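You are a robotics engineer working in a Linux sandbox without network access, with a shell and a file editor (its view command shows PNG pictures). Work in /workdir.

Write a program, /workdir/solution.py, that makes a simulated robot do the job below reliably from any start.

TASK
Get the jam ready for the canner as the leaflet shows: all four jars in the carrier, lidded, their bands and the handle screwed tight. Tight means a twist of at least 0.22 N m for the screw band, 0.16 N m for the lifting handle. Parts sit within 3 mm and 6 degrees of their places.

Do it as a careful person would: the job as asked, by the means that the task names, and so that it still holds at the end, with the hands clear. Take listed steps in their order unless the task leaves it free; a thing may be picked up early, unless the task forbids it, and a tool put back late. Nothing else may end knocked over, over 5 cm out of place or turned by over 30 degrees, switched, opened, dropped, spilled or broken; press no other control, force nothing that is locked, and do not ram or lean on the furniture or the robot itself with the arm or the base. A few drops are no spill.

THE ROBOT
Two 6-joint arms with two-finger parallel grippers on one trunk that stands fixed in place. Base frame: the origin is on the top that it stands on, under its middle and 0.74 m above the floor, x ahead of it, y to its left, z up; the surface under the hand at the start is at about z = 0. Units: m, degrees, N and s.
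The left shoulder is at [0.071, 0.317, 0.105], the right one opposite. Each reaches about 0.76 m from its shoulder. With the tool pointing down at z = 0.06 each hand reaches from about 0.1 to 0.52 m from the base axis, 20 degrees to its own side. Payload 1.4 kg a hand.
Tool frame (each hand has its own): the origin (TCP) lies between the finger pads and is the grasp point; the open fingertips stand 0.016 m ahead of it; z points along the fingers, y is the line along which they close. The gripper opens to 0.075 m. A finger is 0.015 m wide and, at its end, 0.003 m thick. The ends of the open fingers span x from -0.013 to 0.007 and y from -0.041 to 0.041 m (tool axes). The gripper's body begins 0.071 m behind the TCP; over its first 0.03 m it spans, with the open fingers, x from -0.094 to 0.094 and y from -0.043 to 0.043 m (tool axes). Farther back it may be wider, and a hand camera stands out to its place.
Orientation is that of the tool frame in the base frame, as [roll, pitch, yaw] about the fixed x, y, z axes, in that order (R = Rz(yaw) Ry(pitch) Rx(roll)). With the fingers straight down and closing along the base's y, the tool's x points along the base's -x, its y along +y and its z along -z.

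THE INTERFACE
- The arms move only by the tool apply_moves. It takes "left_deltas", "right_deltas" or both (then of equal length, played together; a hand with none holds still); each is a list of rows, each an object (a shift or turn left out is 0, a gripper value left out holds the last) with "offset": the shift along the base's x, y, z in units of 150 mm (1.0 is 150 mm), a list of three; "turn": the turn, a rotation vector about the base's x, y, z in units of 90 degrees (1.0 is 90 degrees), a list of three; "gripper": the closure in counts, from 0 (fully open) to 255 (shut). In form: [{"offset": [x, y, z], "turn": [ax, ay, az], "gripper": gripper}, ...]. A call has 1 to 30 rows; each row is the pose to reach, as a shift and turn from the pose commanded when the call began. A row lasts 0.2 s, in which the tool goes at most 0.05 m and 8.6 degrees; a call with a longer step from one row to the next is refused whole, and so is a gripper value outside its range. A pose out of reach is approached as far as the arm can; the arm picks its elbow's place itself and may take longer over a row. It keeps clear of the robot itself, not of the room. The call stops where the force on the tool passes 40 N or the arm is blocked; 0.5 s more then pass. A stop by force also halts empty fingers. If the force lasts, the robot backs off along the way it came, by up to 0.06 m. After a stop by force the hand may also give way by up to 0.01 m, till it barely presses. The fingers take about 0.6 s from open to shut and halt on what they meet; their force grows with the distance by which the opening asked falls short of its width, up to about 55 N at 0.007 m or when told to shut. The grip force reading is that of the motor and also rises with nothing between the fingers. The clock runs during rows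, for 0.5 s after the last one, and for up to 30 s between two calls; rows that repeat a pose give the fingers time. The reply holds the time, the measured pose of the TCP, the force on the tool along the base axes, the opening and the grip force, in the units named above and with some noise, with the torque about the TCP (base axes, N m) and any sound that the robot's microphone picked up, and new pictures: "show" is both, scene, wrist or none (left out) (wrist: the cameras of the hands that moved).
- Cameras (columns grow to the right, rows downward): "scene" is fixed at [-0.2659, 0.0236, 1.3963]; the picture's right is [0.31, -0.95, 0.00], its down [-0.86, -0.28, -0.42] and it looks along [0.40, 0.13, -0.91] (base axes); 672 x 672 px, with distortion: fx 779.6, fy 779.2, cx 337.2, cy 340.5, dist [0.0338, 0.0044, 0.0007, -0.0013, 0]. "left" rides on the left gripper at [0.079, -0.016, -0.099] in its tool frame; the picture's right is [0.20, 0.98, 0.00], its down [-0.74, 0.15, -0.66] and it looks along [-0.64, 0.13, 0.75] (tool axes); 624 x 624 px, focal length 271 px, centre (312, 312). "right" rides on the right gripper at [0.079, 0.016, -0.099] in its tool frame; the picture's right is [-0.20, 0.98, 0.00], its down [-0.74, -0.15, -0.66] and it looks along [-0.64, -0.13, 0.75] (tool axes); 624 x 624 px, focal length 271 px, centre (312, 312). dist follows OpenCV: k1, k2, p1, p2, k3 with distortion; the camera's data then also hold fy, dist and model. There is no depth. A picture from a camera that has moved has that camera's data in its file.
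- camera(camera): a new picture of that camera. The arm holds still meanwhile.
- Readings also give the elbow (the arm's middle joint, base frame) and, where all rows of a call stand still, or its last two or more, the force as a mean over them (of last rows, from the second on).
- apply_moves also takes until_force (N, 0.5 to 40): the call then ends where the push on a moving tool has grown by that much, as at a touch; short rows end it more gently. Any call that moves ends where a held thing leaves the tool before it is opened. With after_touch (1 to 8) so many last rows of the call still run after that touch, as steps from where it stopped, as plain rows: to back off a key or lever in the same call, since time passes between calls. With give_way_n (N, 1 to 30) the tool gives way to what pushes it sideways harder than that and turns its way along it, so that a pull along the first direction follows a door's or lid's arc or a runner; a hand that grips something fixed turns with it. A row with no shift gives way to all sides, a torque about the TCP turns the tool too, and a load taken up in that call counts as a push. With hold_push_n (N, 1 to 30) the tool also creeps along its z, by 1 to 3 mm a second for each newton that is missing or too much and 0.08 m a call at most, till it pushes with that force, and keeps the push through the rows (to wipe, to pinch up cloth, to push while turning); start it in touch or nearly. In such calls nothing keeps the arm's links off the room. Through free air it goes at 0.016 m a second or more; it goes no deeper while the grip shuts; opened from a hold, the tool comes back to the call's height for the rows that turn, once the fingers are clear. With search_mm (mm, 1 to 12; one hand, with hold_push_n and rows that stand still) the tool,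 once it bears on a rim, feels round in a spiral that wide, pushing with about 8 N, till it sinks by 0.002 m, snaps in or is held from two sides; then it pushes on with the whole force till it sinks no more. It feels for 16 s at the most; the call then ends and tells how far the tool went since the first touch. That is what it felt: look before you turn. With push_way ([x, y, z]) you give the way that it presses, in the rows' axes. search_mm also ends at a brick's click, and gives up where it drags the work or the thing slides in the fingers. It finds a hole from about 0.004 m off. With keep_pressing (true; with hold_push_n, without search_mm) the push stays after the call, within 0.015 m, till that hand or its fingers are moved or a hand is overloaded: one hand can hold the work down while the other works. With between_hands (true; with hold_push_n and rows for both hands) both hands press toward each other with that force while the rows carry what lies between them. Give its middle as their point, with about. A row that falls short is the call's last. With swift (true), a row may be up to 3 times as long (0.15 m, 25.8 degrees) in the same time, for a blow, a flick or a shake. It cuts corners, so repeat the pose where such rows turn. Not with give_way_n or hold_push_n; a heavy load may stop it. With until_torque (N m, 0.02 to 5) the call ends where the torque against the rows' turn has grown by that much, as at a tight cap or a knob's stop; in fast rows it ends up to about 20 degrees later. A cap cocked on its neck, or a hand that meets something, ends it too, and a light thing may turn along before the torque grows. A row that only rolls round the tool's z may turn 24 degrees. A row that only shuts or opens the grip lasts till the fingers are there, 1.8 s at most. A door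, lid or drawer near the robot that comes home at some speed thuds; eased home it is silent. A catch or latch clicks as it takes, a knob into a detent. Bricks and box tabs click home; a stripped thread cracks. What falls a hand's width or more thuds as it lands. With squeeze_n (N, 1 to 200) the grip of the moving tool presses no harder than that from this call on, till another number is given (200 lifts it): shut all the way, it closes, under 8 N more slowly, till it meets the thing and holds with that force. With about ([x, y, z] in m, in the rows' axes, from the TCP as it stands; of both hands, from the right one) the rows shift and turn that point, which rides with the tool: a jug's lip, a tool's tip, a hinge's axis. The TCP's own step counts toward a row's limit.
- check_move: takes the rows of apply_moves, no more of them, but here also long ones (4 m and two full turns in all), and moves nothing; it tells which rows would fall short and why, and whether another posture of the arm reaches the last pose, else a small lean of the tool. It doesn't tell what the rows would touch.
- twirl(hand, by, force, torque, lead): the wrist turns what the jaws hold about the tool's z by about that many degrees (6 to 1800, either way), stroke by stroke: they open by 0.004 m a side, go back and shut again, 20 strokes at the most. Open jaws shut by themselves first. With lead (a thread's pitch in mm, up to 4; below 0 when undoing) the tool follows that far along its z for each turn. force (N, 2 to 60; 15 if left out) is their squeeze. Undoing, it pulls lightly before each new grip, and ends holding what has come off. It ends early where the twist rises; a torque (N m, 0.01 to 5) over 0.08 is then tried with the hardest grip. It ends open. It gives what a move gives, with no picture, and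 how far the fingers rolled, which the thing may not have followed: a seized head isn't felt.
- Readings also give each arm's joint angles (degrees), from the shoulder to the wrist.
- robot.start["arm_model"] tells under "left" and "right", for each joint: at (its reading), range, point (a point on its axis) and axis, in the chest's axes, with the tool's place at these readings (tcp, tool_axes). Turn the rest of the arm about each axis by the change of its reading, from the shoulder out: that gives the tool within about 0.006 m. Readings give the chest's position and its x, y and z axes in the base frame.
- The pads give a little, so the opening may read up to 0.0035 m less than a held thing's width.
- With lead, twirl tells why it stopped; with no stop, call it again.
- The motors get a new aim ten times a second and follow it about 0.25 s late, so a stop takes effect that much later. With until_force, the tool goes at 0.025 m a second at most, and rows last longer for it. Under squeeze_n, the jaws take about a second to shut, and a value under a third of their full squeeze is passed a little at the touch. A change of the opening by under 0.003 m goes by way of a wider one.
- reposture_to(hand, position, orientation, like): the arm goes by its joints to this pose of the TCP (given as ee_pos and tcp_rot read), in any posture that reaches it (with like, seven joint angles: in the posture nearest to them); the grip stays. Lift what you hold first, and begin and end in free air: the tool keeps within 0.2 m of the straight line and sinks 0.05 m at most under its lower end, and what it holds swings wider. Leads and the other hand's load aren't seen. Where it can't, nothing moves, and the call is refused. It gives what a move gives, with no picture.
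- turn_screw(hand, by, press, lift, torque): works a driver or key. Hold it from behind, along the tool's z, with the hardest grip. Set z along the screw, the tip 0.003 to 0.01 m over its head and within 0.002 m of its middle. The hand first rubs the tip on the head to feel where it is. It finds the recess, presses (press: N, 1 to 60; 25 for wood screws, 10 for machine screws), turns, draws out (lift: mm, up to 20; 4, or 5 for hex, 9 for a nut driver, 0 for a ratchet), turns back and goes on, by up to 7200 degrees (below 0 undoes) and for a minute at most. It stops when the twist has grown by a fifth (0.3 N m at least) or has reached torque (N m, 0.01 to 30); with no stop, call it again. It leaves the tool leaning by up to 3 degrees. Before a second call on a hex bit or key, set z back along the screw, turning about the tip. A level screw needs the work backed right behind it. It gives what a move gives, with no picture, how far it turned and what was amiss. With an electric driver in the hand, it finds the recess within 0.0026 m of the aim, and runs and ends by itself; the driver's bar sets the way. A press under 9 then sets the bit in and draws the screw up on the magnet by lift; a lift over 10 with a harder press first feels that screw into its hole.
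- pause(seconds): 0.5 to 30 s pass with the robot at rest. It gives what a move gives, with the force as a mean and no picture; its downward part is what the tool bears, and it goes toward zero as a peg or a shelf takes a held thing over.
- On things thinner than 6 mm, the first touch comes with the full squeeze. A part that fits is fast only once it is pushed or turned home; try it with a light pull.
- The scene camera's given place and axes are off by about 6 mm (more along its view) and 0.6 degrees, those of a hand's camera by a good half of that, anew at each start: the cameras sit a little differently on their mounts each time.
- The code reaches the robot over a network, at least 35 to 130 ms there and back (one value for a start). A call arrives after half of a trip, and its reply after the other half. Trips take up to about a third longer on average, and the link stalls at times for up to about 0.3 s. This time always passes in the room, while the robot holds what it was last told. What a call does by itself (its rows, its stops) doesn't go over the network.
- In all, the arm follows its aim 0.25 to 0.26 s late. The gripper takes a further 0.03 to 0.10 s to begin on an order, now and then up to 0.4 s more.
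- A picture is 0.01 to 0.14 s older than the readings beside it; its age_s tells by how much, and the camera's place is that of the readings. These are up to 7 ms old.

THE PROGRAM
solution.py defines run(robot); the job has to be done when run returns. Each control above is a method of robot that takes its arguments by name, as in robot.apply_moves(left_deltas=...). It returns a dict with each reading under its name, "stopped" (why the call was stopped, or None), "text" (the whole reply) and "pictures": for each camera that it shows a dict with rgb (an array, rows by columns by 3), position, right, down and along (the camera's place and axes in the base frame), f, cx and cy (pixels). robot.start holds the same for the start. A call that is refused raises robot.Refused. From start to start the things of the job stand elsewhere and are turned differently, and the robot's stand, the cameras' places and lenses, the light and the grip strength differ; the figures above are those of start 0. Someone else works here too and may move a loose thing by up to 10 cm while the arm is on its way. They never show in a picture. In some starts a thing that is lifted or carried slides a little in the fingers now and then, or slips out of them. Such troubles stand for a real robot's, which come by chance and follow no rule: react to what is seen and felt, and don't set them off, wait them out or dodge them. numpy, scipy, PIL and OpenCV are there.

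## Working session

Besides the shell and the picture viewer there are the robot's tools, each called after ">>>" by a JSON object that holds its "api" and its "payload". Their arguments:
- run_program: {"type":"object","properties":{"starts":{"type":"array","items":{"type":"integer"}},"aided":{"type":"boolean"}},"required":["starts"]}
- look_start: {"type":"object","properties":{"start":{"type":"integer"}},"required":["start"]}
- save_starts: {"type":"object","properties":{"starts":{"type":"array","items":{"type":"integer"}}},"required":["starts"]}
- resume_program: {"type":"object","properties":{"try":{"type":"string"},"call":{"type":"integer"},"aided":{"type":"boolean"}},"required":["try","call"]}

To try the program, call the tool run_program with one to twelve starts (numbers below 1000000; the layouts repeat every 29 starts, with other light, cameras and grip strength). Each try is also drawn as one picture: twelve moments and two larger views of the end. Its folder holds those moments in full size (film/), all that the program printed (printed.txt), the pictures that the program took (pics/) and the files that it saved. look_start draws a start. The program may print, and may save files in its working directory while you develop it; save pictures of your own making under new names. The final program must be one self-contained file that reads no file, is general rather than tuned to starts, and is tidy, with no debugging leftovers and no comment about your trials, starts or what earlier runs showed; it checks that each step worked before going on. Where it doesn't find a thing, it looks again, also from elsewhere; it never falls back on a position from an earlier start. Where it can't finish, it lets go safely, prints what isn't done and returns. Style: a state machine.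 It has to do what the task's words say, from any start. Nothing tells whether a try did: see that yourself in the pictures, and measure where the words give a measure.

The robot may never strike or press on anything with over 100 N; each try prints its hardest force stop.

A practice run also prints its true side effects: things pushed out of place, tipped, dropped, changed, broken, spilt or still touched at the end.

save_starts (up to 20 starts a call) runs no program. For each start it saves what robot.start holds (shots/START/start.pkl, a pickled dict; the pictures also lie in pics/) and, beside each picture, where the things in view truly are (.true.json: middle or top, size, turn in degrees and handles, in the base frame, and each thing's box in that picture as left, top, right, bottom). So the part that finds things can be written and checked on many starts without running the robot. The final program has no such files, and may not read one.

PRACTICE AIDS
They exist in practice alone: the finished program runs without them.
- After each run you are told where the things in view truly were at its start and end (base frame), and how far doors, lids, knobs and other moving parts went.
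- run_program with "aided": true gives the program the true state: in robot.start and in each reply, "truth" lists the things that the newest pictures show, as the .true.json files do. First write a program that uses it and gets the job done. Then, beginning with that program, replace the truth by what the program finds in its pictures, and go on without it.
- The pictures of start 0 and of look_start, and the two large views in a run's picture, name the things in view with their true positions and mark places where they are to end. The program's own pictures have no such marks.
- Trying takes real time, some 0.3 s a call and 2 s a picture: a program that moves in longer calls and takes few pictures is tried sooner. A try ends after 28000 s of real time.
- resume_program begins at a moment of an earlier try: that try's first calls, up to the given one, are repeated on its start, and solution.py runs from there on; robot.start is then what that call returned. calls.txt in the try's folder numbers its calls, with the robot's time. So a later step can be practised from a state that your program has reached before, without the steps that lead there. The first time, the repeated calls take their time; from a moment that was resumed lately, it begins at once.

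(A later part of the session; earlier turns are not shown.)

View /tmp/m0.png

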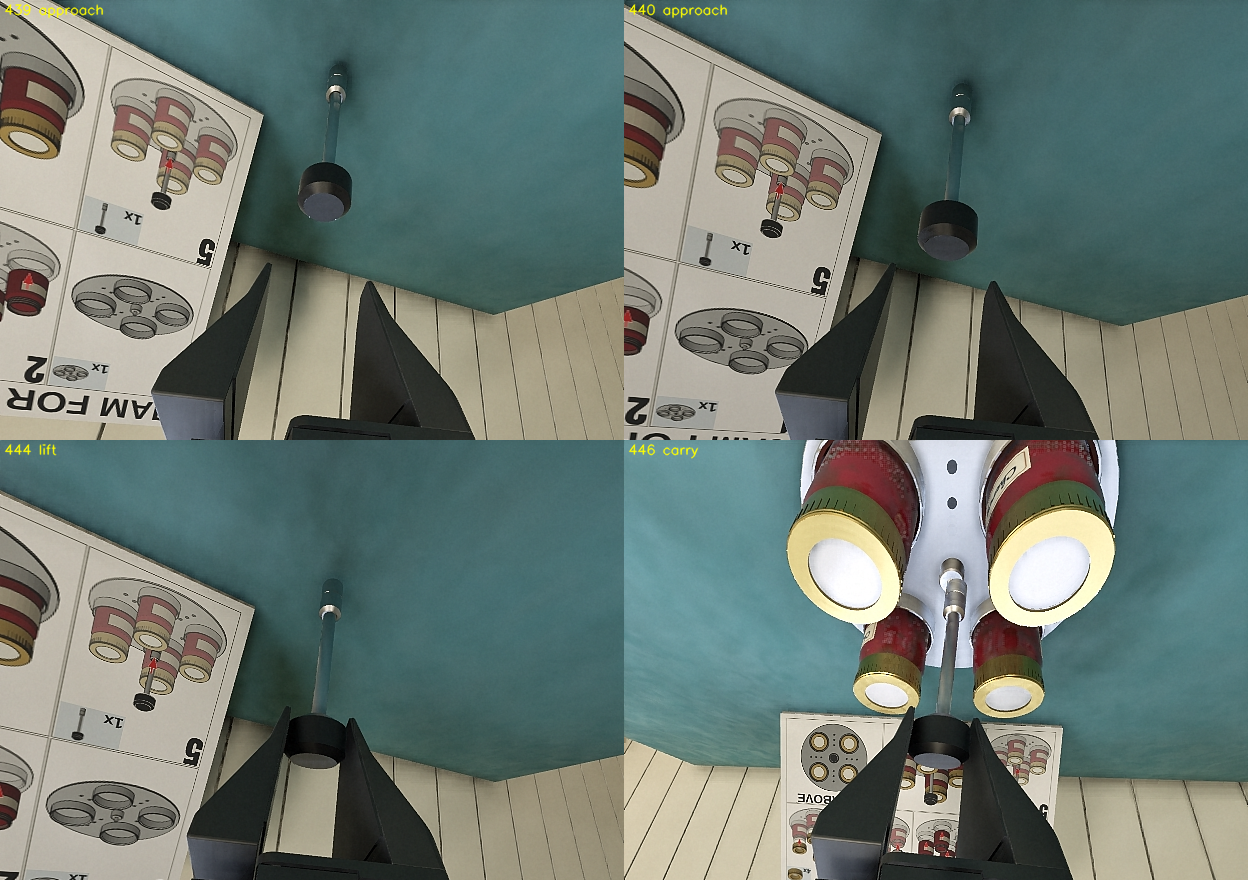

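```bash
cd /workdir/dev; ls; wc -l s/*; cat build.sh; cat s/a_geom.py s/a2_kinds.py
```

```text
a1.py
a10.py
a11.py
a12.py
a13.py
a2.py
a3.py
a4.py
a5.py
a6.py
a7.py
a8.py
a9.py
base.py
build.sh
c1.py
c2.py
c3.py
c4.py
c5.py
cal.pkl
cams.pkl
dbg.py
ds.py
e1.py
e10.py
e11.py
e12.py
e13.py
e14.py
e2.py
e3.py
e4.py
e5.py
e6.py
e7.py
e8.py
e9.py
ed.py
exp.py
exp2.py
kin.py
kin0.py
lab.py
lay.py
lib.py
mk.sh
mock.py
mock2.py
obs.pkl
p
p1.py
p2.py
pl1.py
pnp.py
pnp_core.py
res.sh
rp.py
s
s_023
s_024
sheet.py
t1.py
t10.py
t11.py
t12.py
t13.py
t14.py
t15.py
t16.py
t17.py
t18.py
t19.py
t2.py
t3.py
t4.py
t5.py
t6.py
t7.py
t8.py
t9.py
tw.py
v1.py
v2.py
v3.py
vs.py
w1.py
w2.py
w3.py
x.py
xr.py
y.py
   57 s/a2_kinds.py
  139 s/a_geom.py
  174 s/b_arm.py
  199 s/c_view.py
  191 s/d_world.py
  306 s/e_plan.py
  351 s/f_job.py
 1417 total
#!/bin/bash
# build.sh            -> final file;  build.sh dev [extra.py] -> with the debugging tail
cd /workdir/dev
cat s/a_geom.py s/a2_kinds.py s/b_arm.py s/c_view.py s/d_world.py s/e_plan.py s/f_job.py > ../solution.py
if [ "$1" = dev ]; then
  echo "KEEP=True;YAWS=VERB=False;SNAP=STOP=HOOK=None;MORE=''" >> ../solution.py
  [ -n "$2" ] && cat "$2" >> ../solution.py
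  cat dbg.py >> ../solution.py
fi
python -m py_compile ../solution.py && wc -l ../solution.py
"""Get the jam ready for the canner: jars into the carrier, lids on, bands and handle screwed tight.

The hand cameras find the parts and, on the carrier's pattern of dots, the errors of the arms.
A state machine then fetches one part after another, places it, screws it on and checks it.
Lengths are in metres, angles in radians, forces in newtons.
"""
from collections import Counter
from dataclasses import dataclass, replace
from itertools import product

import cv2
import numpy as np
from scipy.spatial.transform import Rotation

rad, deg, norm = np.radians, np.degrees, np.linalg.norm
UP = np.array([0.0, 0.0, 1.0])
DOWN = np.diag([-1.0, 1.0, -1.0])


# ---------------------------------------------------------------- geometry (single values or arrays of them)

def about(axis, angle):
    """The rotation about the base's x (0), y (1) or z (2)."""
    i, j = (axis + 1) % 3, (axis + 2) % 3
    matrix = np.zeros(np.shape(angle) + (3, 3))
    matrix[..., axis, axis] = 1
    matrix[..., i, i] = matrix[..., j, j] = np.cos(angle)
    matrix[..., j, i], matrix[..., i, j] = np.sin(angle), -np.sin(angle)
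    return matrix


def rot(vector):
    return Rotation.from_rotvec(np.array(vector, float)).as_matrix()


def rotvec(matrix):
    return Rotation.from_matrix(matrix).as_rotvec()


def undo(matrix):
    return np.swapaxes(matrix, -1, -2)


def apply(matrix, vector):
    return (matrix @ np.asarray(vector)[..., None])[..., 0]


def vector(x, y, z):
    return np.stack(np.broadcast_arrays(x, y, z), -1).astype(float)


def at(point, z):
    return vector(point[..., 0], point[..., 1], z)


def polar(radius, angle, z=0.0):
    return vector(radius * np.cos(angle), radius * np.sin(angle), z)


def bearing(point):
    return np.arctan2(point[..., 1], point[..., 0])


def span(point):
    return np.hypot(point[..., 0], point[..., 1])


def wrap(angle):
    return (angle + np.pi) % (2 * np.pi) - np.pi


def attitude(heading, lean):
    """Tool axes with a level line of closing, the fingers leaning toward the heading."""
    return about(2, heading) @ about(1, -np.asarray(lean)) @ DOWN


def heading_and_lean(axes):
    heading = bearing(axes[..., 1]) - np.pi / 2
    return heading, np.arctan2((axes[..., 2] * polar(1, heading)).sum(-1), -axes[..., 2, 2])


# ---------------------------------------------------------------- the arms' build

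LOW, HIGH = rad([-148, -88, 2, -88, -88, -118]), rad([148, 118, 175, 88, 88, 118])
BACKLASH = rad([0.16, 0.05, 0.05, 0.05, 0.05, 0.05])
STIFFNESS = np.array([80.0, 80.0, 80.0, 10.0, 10.0, 10.0])
MOST_STRAIN = rad([8.6, 8.6, 8.6, 26, 26, 26])    # an aim farther beyond a joint's angle counts as a block
WRIST = np.array([0.044, 0.0, 0.1663])
FULL_OPENING = 0.075


def chain(base, q):
    """Shoulder, elbow, forearm's end, wrist and TCP, and the tool's axes, for joint angles q."""
    axes = about(2, q[..., 0])
    shoulder = base + axes @ [0.02, 0, 0.105]
    axes = axes @ about(1, q[..., 1])
    elbow = shoulder + axes[..., 2] * 0.264
    axes = axes @ about(1, q[..., 2] - np.pi / 2)
    forearm = elbow + axes @ [0.245, 0, 0.06]
    axes = axes @ about(1, q[..., 3] - np.pi / 2)
    wrist = forearm - axes[..., 2] * 0.074
    axes = axes @ about(0, q[..., 4]) @ about(2, q[..., 5]) @ DOWN
    return (shoulder, elbow, forearm, wrist, wrist + axes @ WRIST), axes


def forward(base, q):
    points, axes = chain(base, q)
    return points[-1], axes


def inverse(base, position, axes):
    """Joint angles for a tool pose; not a number where it is too far."""
    wrist = position - axes @ WRIST - base
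    swing = bearing(wrist)
    local = about(2, -swing) @ axes @ DOWN
    pitch = np.arctan2(local[..., 0, 2], local[..., 2, 2])
    out, up = span(wrist) - 0.02 + 0.074 * np.sin(pitch), wrist[..., 2] - 0.105 + 0.074 * np.cos(pitch)
    upper, lower = 0.264, np.hypot(0.245, 0.06)
    cosine = (out ** 2 + up ** 2 - upper ** 2 - lower ** 2) / (2 * upper * lower)
    bend = np.arccos(np.where(abs(cosine) > 1, np.nan, cosine))
    shoulder = np.arctan2(out, up) - np.arctan2(lower * np.sin(bend), upper + lower * np.cos(bend))
    elbow = bend + np.arctan2(0.06, 0.245)
    return np.stack([swing, shoulder, elbow, np.pi + pitch - shoulder - elbow,
                     np.arcsin(np.clip(-local[..., 1, 2], -1, 1)), np.arctan2(local[..., 1, 0], local[..., 1, 1])], -1)


def friction_lag(base, q, way):
    """How far each joint trails an aim that goes that way; the shoulder lifts the harder the farther the arm is out."""
    _, elbow, _, wrist, _ = chain(base, q)[0]
    lifting = max(0.75 + 3.5 * (span(wrist - base) + span(elbow - base) / 2 - 0.3), 0.4)
    return rad([0.27, lifting if way[1] < 0 else 0.66, 0.7, 0.65, 0.63, 0.63])


def margin(q):
    """Degrees left to the nearest joint limit or to a stretched elbow."""
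    left = np.minimum(np.minimum(q - LOW, HIGH - q).min(-1), (q[..., 2] - rad(22)) / 2)
    return np.nan_to_num(deg(left), nan=-99.0)


# ---------------------------------------------------------------- the things of the job

@dataclass(frozen=True)
class Thread:
    """How a part is screwed on."""
    pitch: float
    free_run: float     # the turn that ends shortly before it seats
    press: float        # while it runs freely
    firm_press: float   # for the last twist, when this press and ...
    side: float         # ... this push against the pocket's wall keep what is below from turning along
    tight: float        # how much the twist must rise over that of the free run


@dataclass(frozen=True)
class Kind:
    """A round thing. Heights count from its foot."""
    name: str
    rings: tuple            # (radius, height) of the circles that make its outline
    colour: str
    contrast: tuple         # weights of red, green and blue that set it off from what lies behind it
    backdrop: tuple = ("table",)
    cover: float = 0        # the least share of its top that shows its colour
    grip_height: float = 0  # where the pads take it ...
    pad: float = 0          # ... and with which part, counted from the TCP toward the fingertips
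    squeeze: float = 0
    weight: float = 0
    entry: float = 0        # the height of its foot on the carrier where it begins to engage ...
    rest: float = 0         # ... where it comes to rest ...
    home: float = 0         # ... and where it is at the end
    thread: Thread = None

    @property
    def radius(self):
        return max(radius for radius, _ in self.rings)

    @property
    def height(self):
        return max(height for _, height in self.rings)


CARRIER = Kind("carrier", ((0.1045, 0.0017), (0.1045, 0.0037)), "grey", (1, -0.5, -0.5))
JAR = Kind("jar", ((0.0258, 0.002), (0.0267, 0.050), (0.0225, 0.070)), "red", (1, -1, 0), ("table", "wood"),
           cover=0.35, grip_height=0.044, pad=0.004, squeeze=30, weight=1.5, entry=0.022, rest=0.005, home=0.005)
LID = Kind("lid", ((0.022, 0.0078), (0.022, 0.0142)), "white", (0.5, 0.2, 0),
           cover=0.65, grip_height=0.012, pad=0.0125, squeeze=15, entry=0.075, rest=0.0695, home=0.0695)
BAND = Kind("band", ((0.0255, 0.0), (0.0258, 0.0195), (0.0245, 0.021)), "gold", (0.5, 0.5, -1),
            cover=0.25, grip_height=0.013, pad=0.008, squeeze=20, entry=0.0845, rest=0.0705, home=0.065,
            thread=Thread(0.004, rad(430), press=20, firm_press=28, side=21, tight=0.22))
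HANDLE = Kind("handle", ((0.016, 0.1075), (0.016, 0.1205), (0.013, 0.124)), "black", (0, -0.6, 0), ("table", "wood", "red"),
              cover=0.4, grip_height=0.113, pad=0.004, squeeze=30, entry=0.026, rest=0.022, home=0.018,
              thread=Thread(0.001, rad(1380), press=10, firm_press=14, side=0, tight=0.18))
PARTS = (JAR, LID, BAND, HANDLE)
POCKET_CIRCLE, POCKET_TOP = 0.066, 0.022
DOTS = np.array([polar(radius, k * np.pi / 2, 0.005) for k in range(4) for radius in (0.040, 0.056, 0.072)])
LEAFLET_WIDTH, LEAFLET_HEIGHT, LEAFLET_LEAN = 0.42, 0.27, rad(22)
```

```bash
cd /workdir/dev; cat s/b_arm.py
```

```text
class Trouble(Exception):
    """A step didn't work."""


class Belief:
    """An extended Kalman filter over the arms' errors and the places of things."""

    def __init__(self):
        self.x, self.cov = np.zeros(0), np.zeros((0, 0))

    def add(self, values, sigmas):
        index = np.arange(len(self.x), len(self.x) + len(values))
        self.x = np.r_[self.x, values]
        self.cov = np.pad(self.cov, (0, len(values)))
        self.reset(index, values, sigmas)
        return index

    def reset(self, index, values, sigmas):
        self.x[index] = values
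        self.cov[index, :] = self.cov[:, index] = 0
        self.loosen(index, sigmas)

    def loosen(self, index, sigmas):
        self.cov[index, index] += np.square(sigmas)

    def update(self, index, residual, gate=np.inf):
        """Fit residual(states), scaled to unit noise, unless that takes a step of over `gate` sigmas."""
        x, probes = self.x, np.vstack([np.zeros(len(self.x)), 1e-6 * np.eye(len(self.x))[index]])
        for _ in range(4):
            r = residual(x + probes)
            jac = (r[1:] - r[0]).T / 1e-6
            cross = self.cov[:, index] @ jac.T
            weight = np.linalg.inv(jac @ cross[index] + np.eye(len(jac)))
            pull = weight @ (jac @ (x - self.x)[index] - r[0])
            x = self.x + cross @ pull
        if not pull @ jac @ (x - self.x)[index] <= gate ** 2:
            return False
        cov = self.cov - cross @ weight @ cross.T
        self.x, self.cov = x, (cov + cov.T) / 2
        return True


class Arm:
    """One arm: where it truly is, given its readings and their estimated errors, and how to move it."""

    def __init__(self, robot, name, belief):
        self.robot, self.name, self.belief = robot, name, belief
        self.side = 1 if name == "left" else -1
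        self.base = np.array([0.06, 0.3 * self.side, 0.0])
        self.home = inverse(self.base, np.array([0.398, 0.295 * self.side, 0.12]), DOWN)
        self.q, self.slack, self.wrench = None, np.zeros(6), np.zeros(6)
        self.read(robot.start)
        self.aim, self.table_colour = self.q, np.float32([100, 139, 134])
        position, axes = forward(self.base, self.q)
        picture = robot.start["pictures"][name]
        self.mount = (axes.T @ (picture["position"] - position),
                      axes.T @ np.array([picture["right"], picture["down"], picture["along"]]).T)
        # Joint offsets, a shift of the whole arm, and the camera's shift and turn on its mount.
        self.errors = belief.add(np.zeros(15), np.r_[rad([0.6, 0.6, 0.8, 2.5, 2.5, 4]), [0.003] * 6, rad([0.35] * 3)])
        # What these leave unexplained in the newest picture: a shift and a turn of the hand.
        self.jitter = belief.add(np.zeros(6), np.zeros(6))

    def read(self, reply):
        self.reading = {"position": reply[self.name + "_ee_pos"], "orientation": reply[self.name + "_tcp_rot"],
                        "like": reply[self.name + "_joint angles"]}
        axes = Rotation.from_euler("xyz", self.reading["orientation"], degrees=True).as_matrix()
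        q = inverse(self.base, np.array(self.reading["position"]), axes)
        if self.q is not None:
            self.slack = np.clip(self.slack - (q - self.q) / 2, -BACKLASH, BACKLASH)
        self.q = q
        self.width = reply[self.name + "_grip_width"]
        self.force, self.moment = np.array(reply[self.name + "_ft_force"]), np.array(reply[self.name + "_moment"])
        return reply

    def shift(self, errors):
        return errors[..., 6:9] + forward(self.base, self.home)[0] - forward(self.base, self.home + errors[..., :6])[0]

    def pose(self, q=None, x=None):
        errors = (self.belief.x if x is None else x)[..., self.errors]
        position, axes = forward(self.base, (self.q + self.slack if q is None else q) + errors[..., :6])
        return position + self.shift(errors), axes

    def joints(self, position, axes):
        errors = self.belief.x[self.errors]
        return inverse(self.base, position - self.shift(errors), axes) - errors[:6]

    def jacobian(self, q):
        position, axes = self.pose(q[..., None, :] + 1e-5 * np.vstack([np.zeros(6), np.eye(6)]))
        turns = (axes @ undo(axes[..., :1, :, :]))[..., [2, 0, 1], [1, 2, 0]]
        return undo(np.concatenate([position - position[..., :1, :], turns], -1)[..., 1:, :]) / 1e-5

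    def strain(self, q, wrench):
        """How far beyond q the soft joints must aim for the tool to exert that force and torque."""
        return apply(undo(self.jacobian(q)), wrench) / STIFFNESS if wrench.any() else np.zeros(6)

    def neutral(self):
        """The aim that keeps up the wrench and urges no joint on."""
        return self.q + self.strain(self.q, self.wrench)

    def play(self, aims, show="none", gripper=None, **options):
        """Send joint aims as rows of tool poses."""
        aims = np.clip(aims, LOW, HIGH)
        for first in range(0, len(aims), 22):
            part, (start, axes) = aims[first:first + 22], forward(self.base, self.aim)
            rows = [{"offset": ((p - start) / 0.15).tolist(), "turn": (rotvec(turn @ axes.T) / rad(90)).tolist()}
                    for p, turn in zip(*forward(self.base, part))]
            if gripper is not None:
                rows[-1]["gripper"] = gripper
            reply = self.read(self.robot.apply_moves(**{self.name + "_deltas": rows}, **options,
                                                     show=show if first + 22 >= len(aims) else "none"))
            self.aim = part[-1]
            if reply["stopped"] or "out of reach" in reply["text"]:
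                self.relax()
                raise Trouble(f"the {self.name} arm was stopped: {reply['stopped'] or 'out of reach'}")
        return reply

    def relax(self):
        """Make the pose that the arm is in its aim."""
        self.aim, self.wrench = self.q, np.zeros(6)
        self.read(self.robot.reposture_to(hand=self.name, **self.reading))

    def follow(self, path, wrench=None, hold=2, **options):
        """Go along joint angles, leading each joint by its friction and blending over to a new wrench."""
        if margin(path).min() < -1:
            raise Trouble(f"out of the {self.name} arm's reach")
        wrench = self.wrench if wrench is None else np.asarray(wrench, float)
        lead = self.aim - self.neutral()
        way = np.clip(lead / friction_lag(self.base, self.q, lead), -1, 1)
        aims, last = [self.aim], self.q + self.slack
        for q, part in zip(path, np.arange(1, len(path) + 1) / len(path)):
            moved = abs(q - last) > rad(0.12)
            way, last = np.where(moved, np.sign(q - last), way), np.where(moved, q, last)
            aim = q + self.strain(q, self.wrench + part * (wrench - self.wrench))
            aim += way * (friction_lag(self.base, q, way) + BACKLASH)
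            positions, axes = forward(self.base, np.array([aims[-1], aim]))
            count = int(max(norm(positions[1] - positions[0]) / 0.045, norm(rotvec(axes[1] @ axes[0].T)) / rad(7.8))) + 1
            aims.extend(np.linspace(aims[-1], aim, count + 1)[1:])
        self.wrench = wrench
        return self.play(aims[1:] + aims[-1:] * hold, **options)

    def line(self, position, axes, step=0.015, rows=1, **options):
        start, turn = self.pose()
        twist = rotvec(axes @ turn.T)
        count = max(int(max(norm(position - start) / step, norm(twist) / rad(6))) + 1, rows)
        parts = np.arange(1, count + 1)[:, None] / count
        return self.follow(self.joints(start + parts * (position - start), rot(parts * twist) @ turn), **options)

    def settle(self, position, axes, within):
        """Nudge as few joints as will do till the tool is at this pose; sticking ones get a harder nudge."""
        extra = rad([0.19, 0.2, 0.1, 0.05, 0.02, 0.02])
        scale = 1 / np.r_[within, rad([1.0, 1.0, 4.0])]
        for _ in range(6):
            now, turn = self.pose()
            error = np.r_[position - now, rotvec(axes @ turn.T)] * scale
            if (abs(error) < [1, 1, 1, 1.5, 1.5, 1.5]).all():
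                return
            before, jac = self.q, self.jacobian(self.q) * scale[:, None]
            scatter = ((jac * rad([0.15, 0.3, 0.35, 0.2, 0.13, 0.15])) ** 2).sum(0)
            choices = np.array(list(product((False, True), repeat=6))[1:])
            steps = np.linalg.pinv(jac * choices[:, None]) @ error
            best = (((steps @ jac.T - error) ** 2).sum(1) + choices @ scatter).argmin()
            chosen, step = choices[best], steps[best] * choices[best]
            goal = self.neutral() + chosen * self.slack + step
            nudge = goal + np.sign(step) * (friction_lag(self.base, self.q, step) + extra)
            self.play([self.aim + part * (nudge - self.aim) for part in (0.5, 0.8, 1, 1, 1, 1)] + [goal])
            extra = extra + rad(0.2) * (abs(self.q - before) < 0.3 * abs(step))

    def open(self, width=FULL_OPENING):
        self.play([self.aim], gripper=round(255 * (1 - width / FULL_OPENING)))

    def shut(self, squeeze):
        self.play([self.neutral()] * 2, gripper=255, squeeze_n=squeeze)
```

```bash
cd /workdir/dev; cat s/c_view.py
```

```text
# ---------------------------------------------------------------- seeing

CELL = 0.004
GRID = vector(*np.meshgrid(np.arange(-0.04, 0.8, CELL), np.arange(-0.9, 0.9, CELL), indexing="ij"), 0)
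SIDES = polar(1, np.arange(48) * np.pi / 24)[:, :2]
EDGE_SPREAD = 0.35


def finger_corners(width, side):
    """The corners of one finger, in tool axes."""
    return np.array([[x, side * (width / 2 + y), z] for x, z, thickness in
                     ((0.007, 0.016, 0.004), (-0.009, 0.016, 0.004), (0.008, -0.071, 0.025), (-0.094, -0.071, 0.012))
                     for y in (0, thickness)])


def smooth(cells, size):
    return cv2.GaussianBlur(cells, (0, 0), size / CELL)


@dataclass
class Marks:
    """Points of a thing, and for each a line in the picture on which it was seen."""
    points: np.ndarray
    normals: np.ndarray
    offsets: np.ndarray
    noise: float
    on_outline: bool


class View:
    """One picture of a hand camera, with its colours taken against that of the table."""

    def __init__(self, arm, picture):
        self.arm, self.q = arm, arm.q + arm.slack
        arm.belief.reset(arm.jitter, np.zeros(6), [0.0004] * 3 + [0.0015] * 3)
        self.focal, self.centre = picture["f"], np.array([picture["cx"], picture["cy"]]) - 0.5
        rgb = cv2.GaussianBlur(picture["rgb"].astype(np.float32), (0, 0), 0.7) + 4
        red, green, blue = rgb[::4, ::4].reshape(-1, 3).T
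        teal = (green > 1.2 * red) & (blue > 1.15 * red) & (green > 60)
        if teal.mean() > 0.03:
            arm.table_colour = np.array([np.median(channel[teal]) for channel in (red, green, blue)], np.float32)
        self.rgb = rgb / arm.table_colour * np.float32([0.72, 1, 0.98])
        self.clear = self.past_the_hand()
        red, bright, blue = np.moveaxis(np.log(rgb / arm.table_colour), -1, 0)
        red, blue = red - bright, blue - bright
        grey = (red > 0.2) & (red < 0.47) & (abs(blue) < 0.17)
        colours = {"table": (red < 0.19) & (abs(blue) < 0.1) & (bright > -0.9), "red": (red > 0.47) & (blue > -0.22),
                   "gold": (red < 0.55) & (blue < -0.15), "wood": (red > 0.5) & (blue < -0.22),
                   "grey": grey & (bright > -0.6), "white": grey & (bright > 0.1),
                   "black": (red > 0.08) & (red < 0.5) & (abs(blue) < 0.2) & (bright < -0.3)}
        self.colours = {name: np.float32(mask) * self.clear for name, mask in colours.items()}

    def past_the_hand(self):
        """The pixels that the hand doesn't hide."""
        clear = np.zeros(self.rgb.shape[:2], np.uint8)
        body = self.project(np.array([[0.008, 0.0, -0.064]]), self.arm.mount)[0, 1]
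        clear[2:int(body), 2:-2] = 1
        for side in (1, -1):
            hull = cv2.convexHull(np.int32(self.project(finger_corners(self.arm.width, side), self.arm.mount)))
            cv2.fillConvexPoly(clear, hull, 0)
            cv2.polylines(clear, [hull], True, 0, 12)
        return np.float32(clear)

    def tool(self, x):
        position, axes = self.arm.pose(self.q, x)
        return position + x[..., self.arm.jitter[:3]], rot(x[..., self.arm.jitter[3:]]) @ axes

    def camera(self, x=None):
        x = self.arm.belief.x if x is None else x
        (position, axes), errors, (offset, turn) = self.tool(x), x[..., self.arm.errors], self.arm.mount
        return position + apply(axes, offset + errors[..., 9:12]), axes @ rot(errors[..., 12:15]) @ turn

    def project(self, points, camera=None):
        origin, axes = camera or self.camera()
        local = (points - origin[..., None, :]) @ axes
        return local[..., :2] / np.maximum(local[..., 2:], 1e-3) * self.focal + self.centre

    @staticmethod
    def sample(image, pixels):
        return cv2.remap(image, np.float32(np.clip(pixels, -9, 9999)), None, cv2.INTER_LINEAR)

    def from_above(self, image, height):
        """An image laid out over GRID, as if all that it shows were at that height."""
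        return self.sample(image, self.project(GRID + UP * height))

    def share(self, image, point, radius):
        """The mean of an image over a level disc."""
        disc = point + polar(radius * np.sqrt([[0.1], [0.3], [0.5], [0.7], [0.9]]), np.arange(12) * np.pi / 6)
        return self.sample(image, self.project(disc)).mean()

    def hints(self, kind):
        """Places on the table where the picture has a patch of this kind's colour and size."""
        mask = np.uint8(self.colours[kind.colour])
        cv2.drawContours(mask, cv2.findContours(mask, cv2.RETR_EXTERNAL, cv2.CHAIN_APPROX_SIMPLE)[0], -1, 1, cv2.FILLED)
        cells = np.mean([self.from_above(np.float32(mask), height) for _, height in kind.rings], 0)
        middle = smooth(cells, 0.55 * kind.radius)
        score = middle - smooth(cells, 1.3 * kind.radius)
        peaks = (score == cv2.dilate(score, np.ones((9, 9)))) & (middle > 0.3) & (score > 0.1)
        return GRID[peaks][np.argsort(-score[peaks])]

    def trace(self, kind, foot, axes=np.eye(3), reach=0.3):
        """Follow the outline of a thing that is about there.

        Gives its marks and the share of the whole outline that was seen against its backdrop, or None.
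        """
        rings = np.vstack([polar(radius, np.arange(96) * np.pi / 48, height) for radius, height in kind.rings])
        pixels = self.project(foot + rings @ axes.T)
        outermost = (pixels @ SIDES.T).argmax(0)
        points, pixels = rings[outermost], pixels[outermost]
        size = np.ptp(pixels, axis=0).min() / 2
        if not 5 < size < 260:
            return None
        channel = self.rgb @ np.float32(kind.contrast)
        shape = np.c_[SIDES, np.ones(len(SIDES))]
        for steps in (int(np.clip(reach * size, 4, 14)), 3):
            along = np.arange(-2 * steps - 4, 2 * steps + 5)
            rays = pixels[:, None] + along[:, None] * SIDES[:, None]
            values = self.sample(channel, rays)
            drop = (np.roll(values, 1, 1) - np.roll(values, -1, 1)) * (self.sample(self.clear, rays) > 0.99)
            drop[:, [0, -1]] = 0
            moves = np.array(list(product(range(-steps, steps + 1), range(-steps, steps + 1),
                                          range(-steps // 2, steps // 2 + 1))))
            columns = np.int32(np.round(moves @ shape.T)) - along[0]
            move = moves[np.clip(drop, 0, 0.2)[np.arange(len(SIDES)), columns].sum(1).argmax()]
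            ways = shape @ move
            pixels = pixels + move[:2] + move[2] * SIDES
        peak = np.where(abs(along - ways[:, None]) < 2.2, drop, -1).argmax(1).clip(1, len(along) - 2)
        before, top, after = (drop[np.arange(len(SIDES)), peak + k] for k in (-1, 0, 1))
        found = (top > 0.05) & (top >= np.maximum(before, after)) & (before != 0) & (after != 0)
        gaps = along[peak] + (after - before) / np.maximum(2 * (2 * top - before - after), 1e-6) - ways
        shape = np.c_[shape, SIDES[:, 0] * SIDES[:, 1], SIDES[:, 0] ** 2 - SIDES[:, 1] ** 2]
        for limit in (1.2, 0.8):
            if found.sum() < 12:
                return None
            found &= abs(gaps - shape @ np.linalg.lstsq(shape[found], gaps[found], rcond=0.05)[0]) < limit
        pixels = pixels + gaps[:, None] * SIDES
        behind = sum(self.sample(self.colours[name], (pixels + 4 * SIDES)[None])[0] for name in kind.backdrop)
        return Marks(points[found], SIDES[found], (pixels * SIDES).sum(1)[found], 0.7, True), (found & (behind > 0.5)).mean()

    def collar(self, foot, axes):
        """The mark of the bright collar between socket and shaft, of a handle that is about there; or None."""
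        facing = bearing(axes.T @ (self.camera()[0] - foot))
        shifts = np.array(list(product(np.arange(-16, 16.1, 0.5), repeat=2)))

        def steps(*sides):
            first, second = (self.sample(self.rgb[..., 0], self.project(foot + side.reshape(-1, 3) @ axes.T) + shifts[:, None])
                             for side in sides)
            return np.tanh(4 * np.log(first / second))

        arc, flanks = facing + rad(np.arange(-60, 61, 15)), facing + rad([[-90], [90]])
        rims = np.minimum(steps(polar(0.0063, arc, 0.022), polar(0.007, arc, 0.0195)).mean(1),
                          steps(polar(0.0047, arc, 0.0233), polar(0.0035, arc, 0.0255)).mean(1))
        radii, heights = np.repeat([0.007, 0.004], 6), np.r_[np.linspace(0.008, 0.02, 6), np.linspace(0.03, 0.05, 6)]
        scores = rims + 2 * abs(steps(polar(radii - 0.0006, flanks, heights), polar(radii + 0.0006, flanks, heights))).mean(1)
        if rims[scores.argmax()] < 0.25:
            return None
        middle = np.array([[0, 0, 0.022]] * 2)
        return Marks(middle, np.eye(2), self.project(foot + middle @ axes.T)[0] + shifts[scores.argmax()], 0.6, False)

    def misses(self, marks, foot, axes, camera, spread):
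        """How far the marks of a thing at this pose lie off their lines; its outline seems wider by `spread` pixels."""
        pixels = self.project(foot[..., None, :] + marks.points @ undo(axes), camera)
        return ((pixels * marks.normals).sum(-1) + spread * marks.on_outline - marks.offsets) / marks.noise

    def measure(self, kind, foot):
        """How far a thing is shifted and tilted from standing at that place, or None if it isn't seen."""
        traced = self.trace(kind, foot)
        if traced is None or len(traced[0].points) < 20:
            return None
        fit, camera, middle = Belief(), self.camera(), UP * kind.grip_height
        index = fit.add(np.zeros(7), np.r_[[0.005] * 3, rad([5, 5, 0]), EDGE_SPREAD])
        fit.update(index, lambda x: self.misses(traced[0], foot + middle + x[:, :3] - rot(x[:, 3:6]) @ middle,
                                                rot(x[:, 3:6]), camera, x[:, 6:]))
        return fit.x[:3], norm(fit.x[3:5])

    def crooked(self, kind, foot):
        measured = self.measure(kind, foot)
        return measured is not None and (norm(measured[0]) > 0.004 or measured[1] > rad(6))

    def shows(self, kind, foot):
        """Whether the colour of this kind is where a thing standing there would have it."""
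        return self.share(self.colours[kind.colour], foot + UP * kind.grip_height, kind.radius) > kind.cover

    def spots(self):
        """The middles of small dark spots."""
        grey = self.rgb.mean(2)
        dark = 1 - grey / cv2.morphologyEx(grey, cv2.MORPH_CLOSE, cv2.getStructuringElement(cv2.MORPH_ELLIPSE, (23, 23)))
        _, labels, stats, _ = cv2.connectedComponentsWithStats(np.uint8((dark > 0.3) * self.clear))
        middles = []
        for label, (x, y, width, height, area) in enumerate(stats):
            if 4 < area < 300 and area > 0.55 * width * height and max(width, height) < 2.5 * min(width, height):
                box = np.s_[y - 2:y + height + 2, x - 2:x + width + 2]
                spot = np.uint8(labels[box] == label)
                weights = np.clip(dark[box] / (dark[box] * spot).max() - 0.2, 0, 0.6) * cv2.dilate(spot, np.ones((3, 3)))
                sums = cv2.moments(weights)
                middles.append((sums["m10"] / sums["m00"] + x - 2, sums["m01"] / sums["m00"] + y - 2))
        return np.array(middles).reshape(-1, 2)
```

```bash
cd /workdir/dev; cat s/d_world.py
```

```text
# ---------------------------------------------------------------- what stands where

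@dataclass(eq=False)
class Thing:
    """A loose part that stands at this level."""
    kind: Kind
    index: np.ndarray
    level: float = 0.0
    clearest: float = 0.0
    seen_in: View = None


class World:
    """The map of the table, kept up to date from the pictures."""

    def __init__(self, robot):
        self.belief = Belief()
        self.arms = [Arm(robot, name, self.belief) for name in ("left", "right")]
        self.carrier = self.belief.add(np.zeros(3), [1.0, 1.0, 1.0])   # x, y and turn
        self.grip = self.belief.add(np.zeros(6), np.zeros(6))          # the held part's place and turn in the hand
        self.spread = self.belief.add([0.0], [0.0])
        self.carrier_seen_in = self.dots_seen_in = self.held = self.leaflet = None
        self.loose, self.seated = [], {kind: set() for kind in PARTS}
        self.bare, self.paper = np.zeros(GRID.shape[:2], bool), np.zeros(GRID.shape[:2], bool)

    def foot(self, thing):
        return at(self.belief.x[thing.index], thing.level)

    def centre(self):
        return at(self.belief.x[self.carrier], 0)

    def seat(self, kind, number):
        """The point on the table under a part's place on the carrier."""
        turn = self.belief.x[self.carrier[2]] + (2 * number + 1) * np.pi / 4
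        return self.centre() + polar(0 if kind is HANDLE else POCKET_CIRCLE, turn)

    def empty_seats(self, kind):
        return [number for number in range(1 if kind is HANDLE else 4) if number not in self.seated[kind]]

    def missing(self):
        """How many parts are neither seated nor known on the table."""
        return sum(max(len(self.empty_seats(kind)) - len(self.parts(kind)), 0) for kind in PARTS)

    def parts(self, kind):
        return [thing for thing in self.loose if thing.kind is kind]

    def forget(self, thing):
        self.loose = [other for other in self.loose if other is not thing]

    def fit(self, view, marks, index, pose):
        """Take in the marks of a thing whose pose(states) rests on the states at index."""
        self.belief.reset(self.spread, 0.0, EDGE_SPREAD)
        return self.belief.update(np.r_[view.arm.errors, view.arm.jitter, self.spread, index],
                                  lambda x: view.misses(marks, *pose(x), view.camera(x), x[:, self.spread]), gate=5)

    def fit_standing(self, view, marks, index):
        return self.fit(view, marks, index, lambda x: (at(x[:, index], 0), np.eye(3)))

    def find_carrier(self, view):
        """By its dots if they are about where they were; else by its outline first."""
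        spots = view.spots()
        if self.dots_seen_in and self.fit_dots(view, self.match_dots(view, spots, np.zeros(1), 12)[0], 3):
            return
        known = [self.centre()] if self.carrier_seen_in else []
        traces = [(*traced, foot) for foot in known + list(view.hints(CARRIER)) if (traced := view.trace(CARRIER, foot))]
        if not traces:
            return
        marks, share, foot = max(traces, key=lambda trace: trace[1])
        if not (known and share > 0.25 and self.fit_standing(view, marks, self.carrier[:2])):
            if share < 0.5:
                return
            self.belief.reset(self.carrier, np.r_[foot[:2], self.belief.x[self.carrier[2]]], [0.05, 0.05, 1.0])
            self.fit_standing(view, marks, self.carrier[:2])
            self.dots_seen_in = None
        self.carrier_seen_in = view
        marks, change = self.match_dots(view, spots, rad(np.arange(-45, 45, 0.5)), 3)
        if len(marks.points) >= 2 * 5:
            self.belief.reset(self.carrier[2:], self.belief.x[self.carrier[2]] + change, rad(30))
            self.fit_dots(view, marks, 5)

    def match_dots(self, view, spots, changes, reach):
        """Lay the pattern over the spots, turned by one of the changes and shifted by up to `reach` pixels."""
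        pattern = self.centre() + DOTS @ undo(about(2, self.belief.x[self.carrier[2]] + changes))
        ways = np.vstack([spots, [-99, -99]]) - view.project(pattern)[:, :, None]
        trials = np.vstack([np.argwhere(norm(ways, axis=-1) < reach), [0, 0, -1]])
        gaps = norm(ways[trials[:, 0]] - ways[tuple(trials.T)][:, None, None], axis=-1)[..., :-1]
        best = np.clip(1 - gaps.min(-1, initial=9) / 4, 0, 1).sum(1).argmax()
        dots, matches = np.nonzero(gaps[best] < 3)
        return (Marks(np.repeat(DOTS[dots], 2, 0), np.tile(np.eye(2), (len(dots), 1)), spots[matches].ravel(), 0.3, False),
                changes[trials[best, 0]])

    def fit_dots(self, view, marks, fewest):
        if len(marks.points) < 2 * fewest or not self.fit(
                view, marks, self.carrier, lambda x: (at(x[:, self.carrier], 0), about(2, x[:, self.carrier[2]]))):
            return False
        self.dots_seen_in = self.carrier_seen_in = view
        return True

    def find_parts(self, view, kind):
        known, taken = self.parts(kind), []
        places = [foot for foot in [*map(self.foot, known), *view.hints(kind)]
                  if norm(foot - view.camera()[0]) < 0.5 and span(foot - self.centre()) > CARRIER.radius
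                  and min(span(foot), *(span(foot - arm.base) for arm in self.arms)) > 0.07]
        traces = [(*traced, foot) for foot in places if (traced := view.trace(kind, foot))]
        for marks, share, foot in sorted(traces, key=lambda trace: -trace[1]):
            if share < 0.42 or any(span(foot - other) < 0.055 for other in taken):
                continue
            taken.append(foot)
            marks.noise += 12 * (1 - share) ** 2
            thing = next((thing for thing in known if span(self.foot(thing) - foot) < 0.055), None)
            if thing is None or not self.fit_standing(view, marks, thing.index):
                index = self.belief.add(foot[:2], [0.03, 0.03]) if share > (0.7 if thing else 0.55) else None
                if index is None or not self.fit_standing(view, marks, index):
                    continue
                if thing is None:
                    thing = Thing(kind, index)
                    self.loose.append(thing)
                thing.index = index
            thing.clearest, thing.seen_in = max(thing.clearest, share), view

    def map_table(self, view):
        """Note the parts in view, drop those whose place is seen empty, and note where the table is bare."""
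        for kind in PARTS:
            self.find_parts(view, kind)
        origin, table = view.camera()[0], view.colours["table"]
        self.loose = [thing for thing in self.loose if thing.seen_in is view or norm(self.foot(thing) - origin) > 0.45
                      or view.share(table, self.foot(thing) + UP * thing.kind.grip_height, 0.7 * thing.kind.radius) < 0.8]
        near = norm(GRID - origin, axis=-1) < 0.55
        self.bare |= near & (view.from_above(table, 0) > 0.9)
        self.paper |= near & (view.from_above(view.colours["grey"], 0) > 0.9)

    def find_leaflet(self):
        """Fit the leaflet's lower edge: paper behind it, bare table before it and at both ends."""
        signs = np.float32(self.paper & ~self.bare) - self.bare
        offsets = CELL * vector(*np.meshgrid(np.arange(-30, 31), np.arange(-66, 67), indexing="ij"), 0)
        best = 0.3
        for turn in rad(np.arange(-25, 26, 2.5)):
            depth, along, _ = np.moveaxis(offsets @ about(2, turn), -1, 0)
            strip = (abs(depth) < 0.025) & (abs(along) < LEAFLET_WIDTH / 2 + 0.04)
            pattern = np.float32(strip * np.where((depth > 0) & (abs(along) < LEAFLET_WIDTH / 2), 1, -1))
            score = cv2.filter2D(signs, -1, pattern, borderType=cv2.BORDER_CONSTANT) / strip.sum() * (GRID[..., 0] > 0.35)
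            if score.max() > best:
                best, self.leaflet = score.max(), (GRID.reshape(-1, 3)[score.argmax()], turn)

    def take(self, arm, thing):
        """The arm's jaws have closed on this part."""
        position, axes = arm.pose()
        point = axes.T @ (self.foot(thing) + UP * thing.kind.grip_height - position) * [1, 0, 1]
        self.hold(thing.kind, point, heading_and_lean(axes)[1])
        self.forget(thing)

    def hold(self, kind, point, lean):
        """A part is upright between jaws of that lean, with its gripped middle at this point in tool axes."""
        self.belief.reset(self.grip, np.r_[point, 0, lean, 0], np.r_[0.0012, 0.0003, 0.0012, rad([0.6, 0.6, 0])])
        self.held = kind

    def in_hand(self, x=None):
        """The held part's foot and axes in the tool's frame."""
        grip = (self.belief.x if x is None else x)[..., self.grip]
        axes = about(0, grip[..., 3]) @ DOWN @ about(1, grip[..., 4])
        return grip[..., :3] - axes[..., 2] * self.held.grip_height, axes

    def carried(self, position, axes, x=None):
        foot, turn = self.in_hand(x)
        return position + apply(axes, foot), axes @ turn

    def find_held(self, view):
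        """See how the held part sits in the hand; if not as thought, it has slid."""
        def pose(x):
            return self.carried(*view.tool(x), x)

        for slide, reach in ((0.0004, 0.1), (0.005, 0.35)):
            self.belief.loosen(self.grip, [slide, 0, slide, 0, 15 * slide, 0])
            traced = view.trace(self.held, *pose(self.belief.x), reach)
            found = bool(traced) and len(traced[0].points) >= 12 and self.fit(view, traced[0], self.grip, pose)
            if self.held is HANDLE:
                collar = view.collar(*pose(self.belief.x))
                found = bool(collar) and self.fit(view, collar, self.grip, pose)
            if found:
                return True
        return False

    def posts(self, but=None):
        """What stands about, save at one place, as upright cylinders: x, y, radius and height."""
        posts = [(*self.foot(thing)[:2], thing.kind.radius, thing.kind.height) for thing in self.loose]
        posts += [(*self.seat(kind, number)[:2], kind.radius, kind.home + kind.height)
                  for kind in PARTS for number in self.seated[kind]]
        posts = [post for post in posts if but is None or span(np.array(post[:2]) - but[:2]) > 0.01]
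        return np.array(posts + [(0, 0, 0.065, 1), (*self.centre()[:2], CARRIER.radius, POCKET_TOP)])
```

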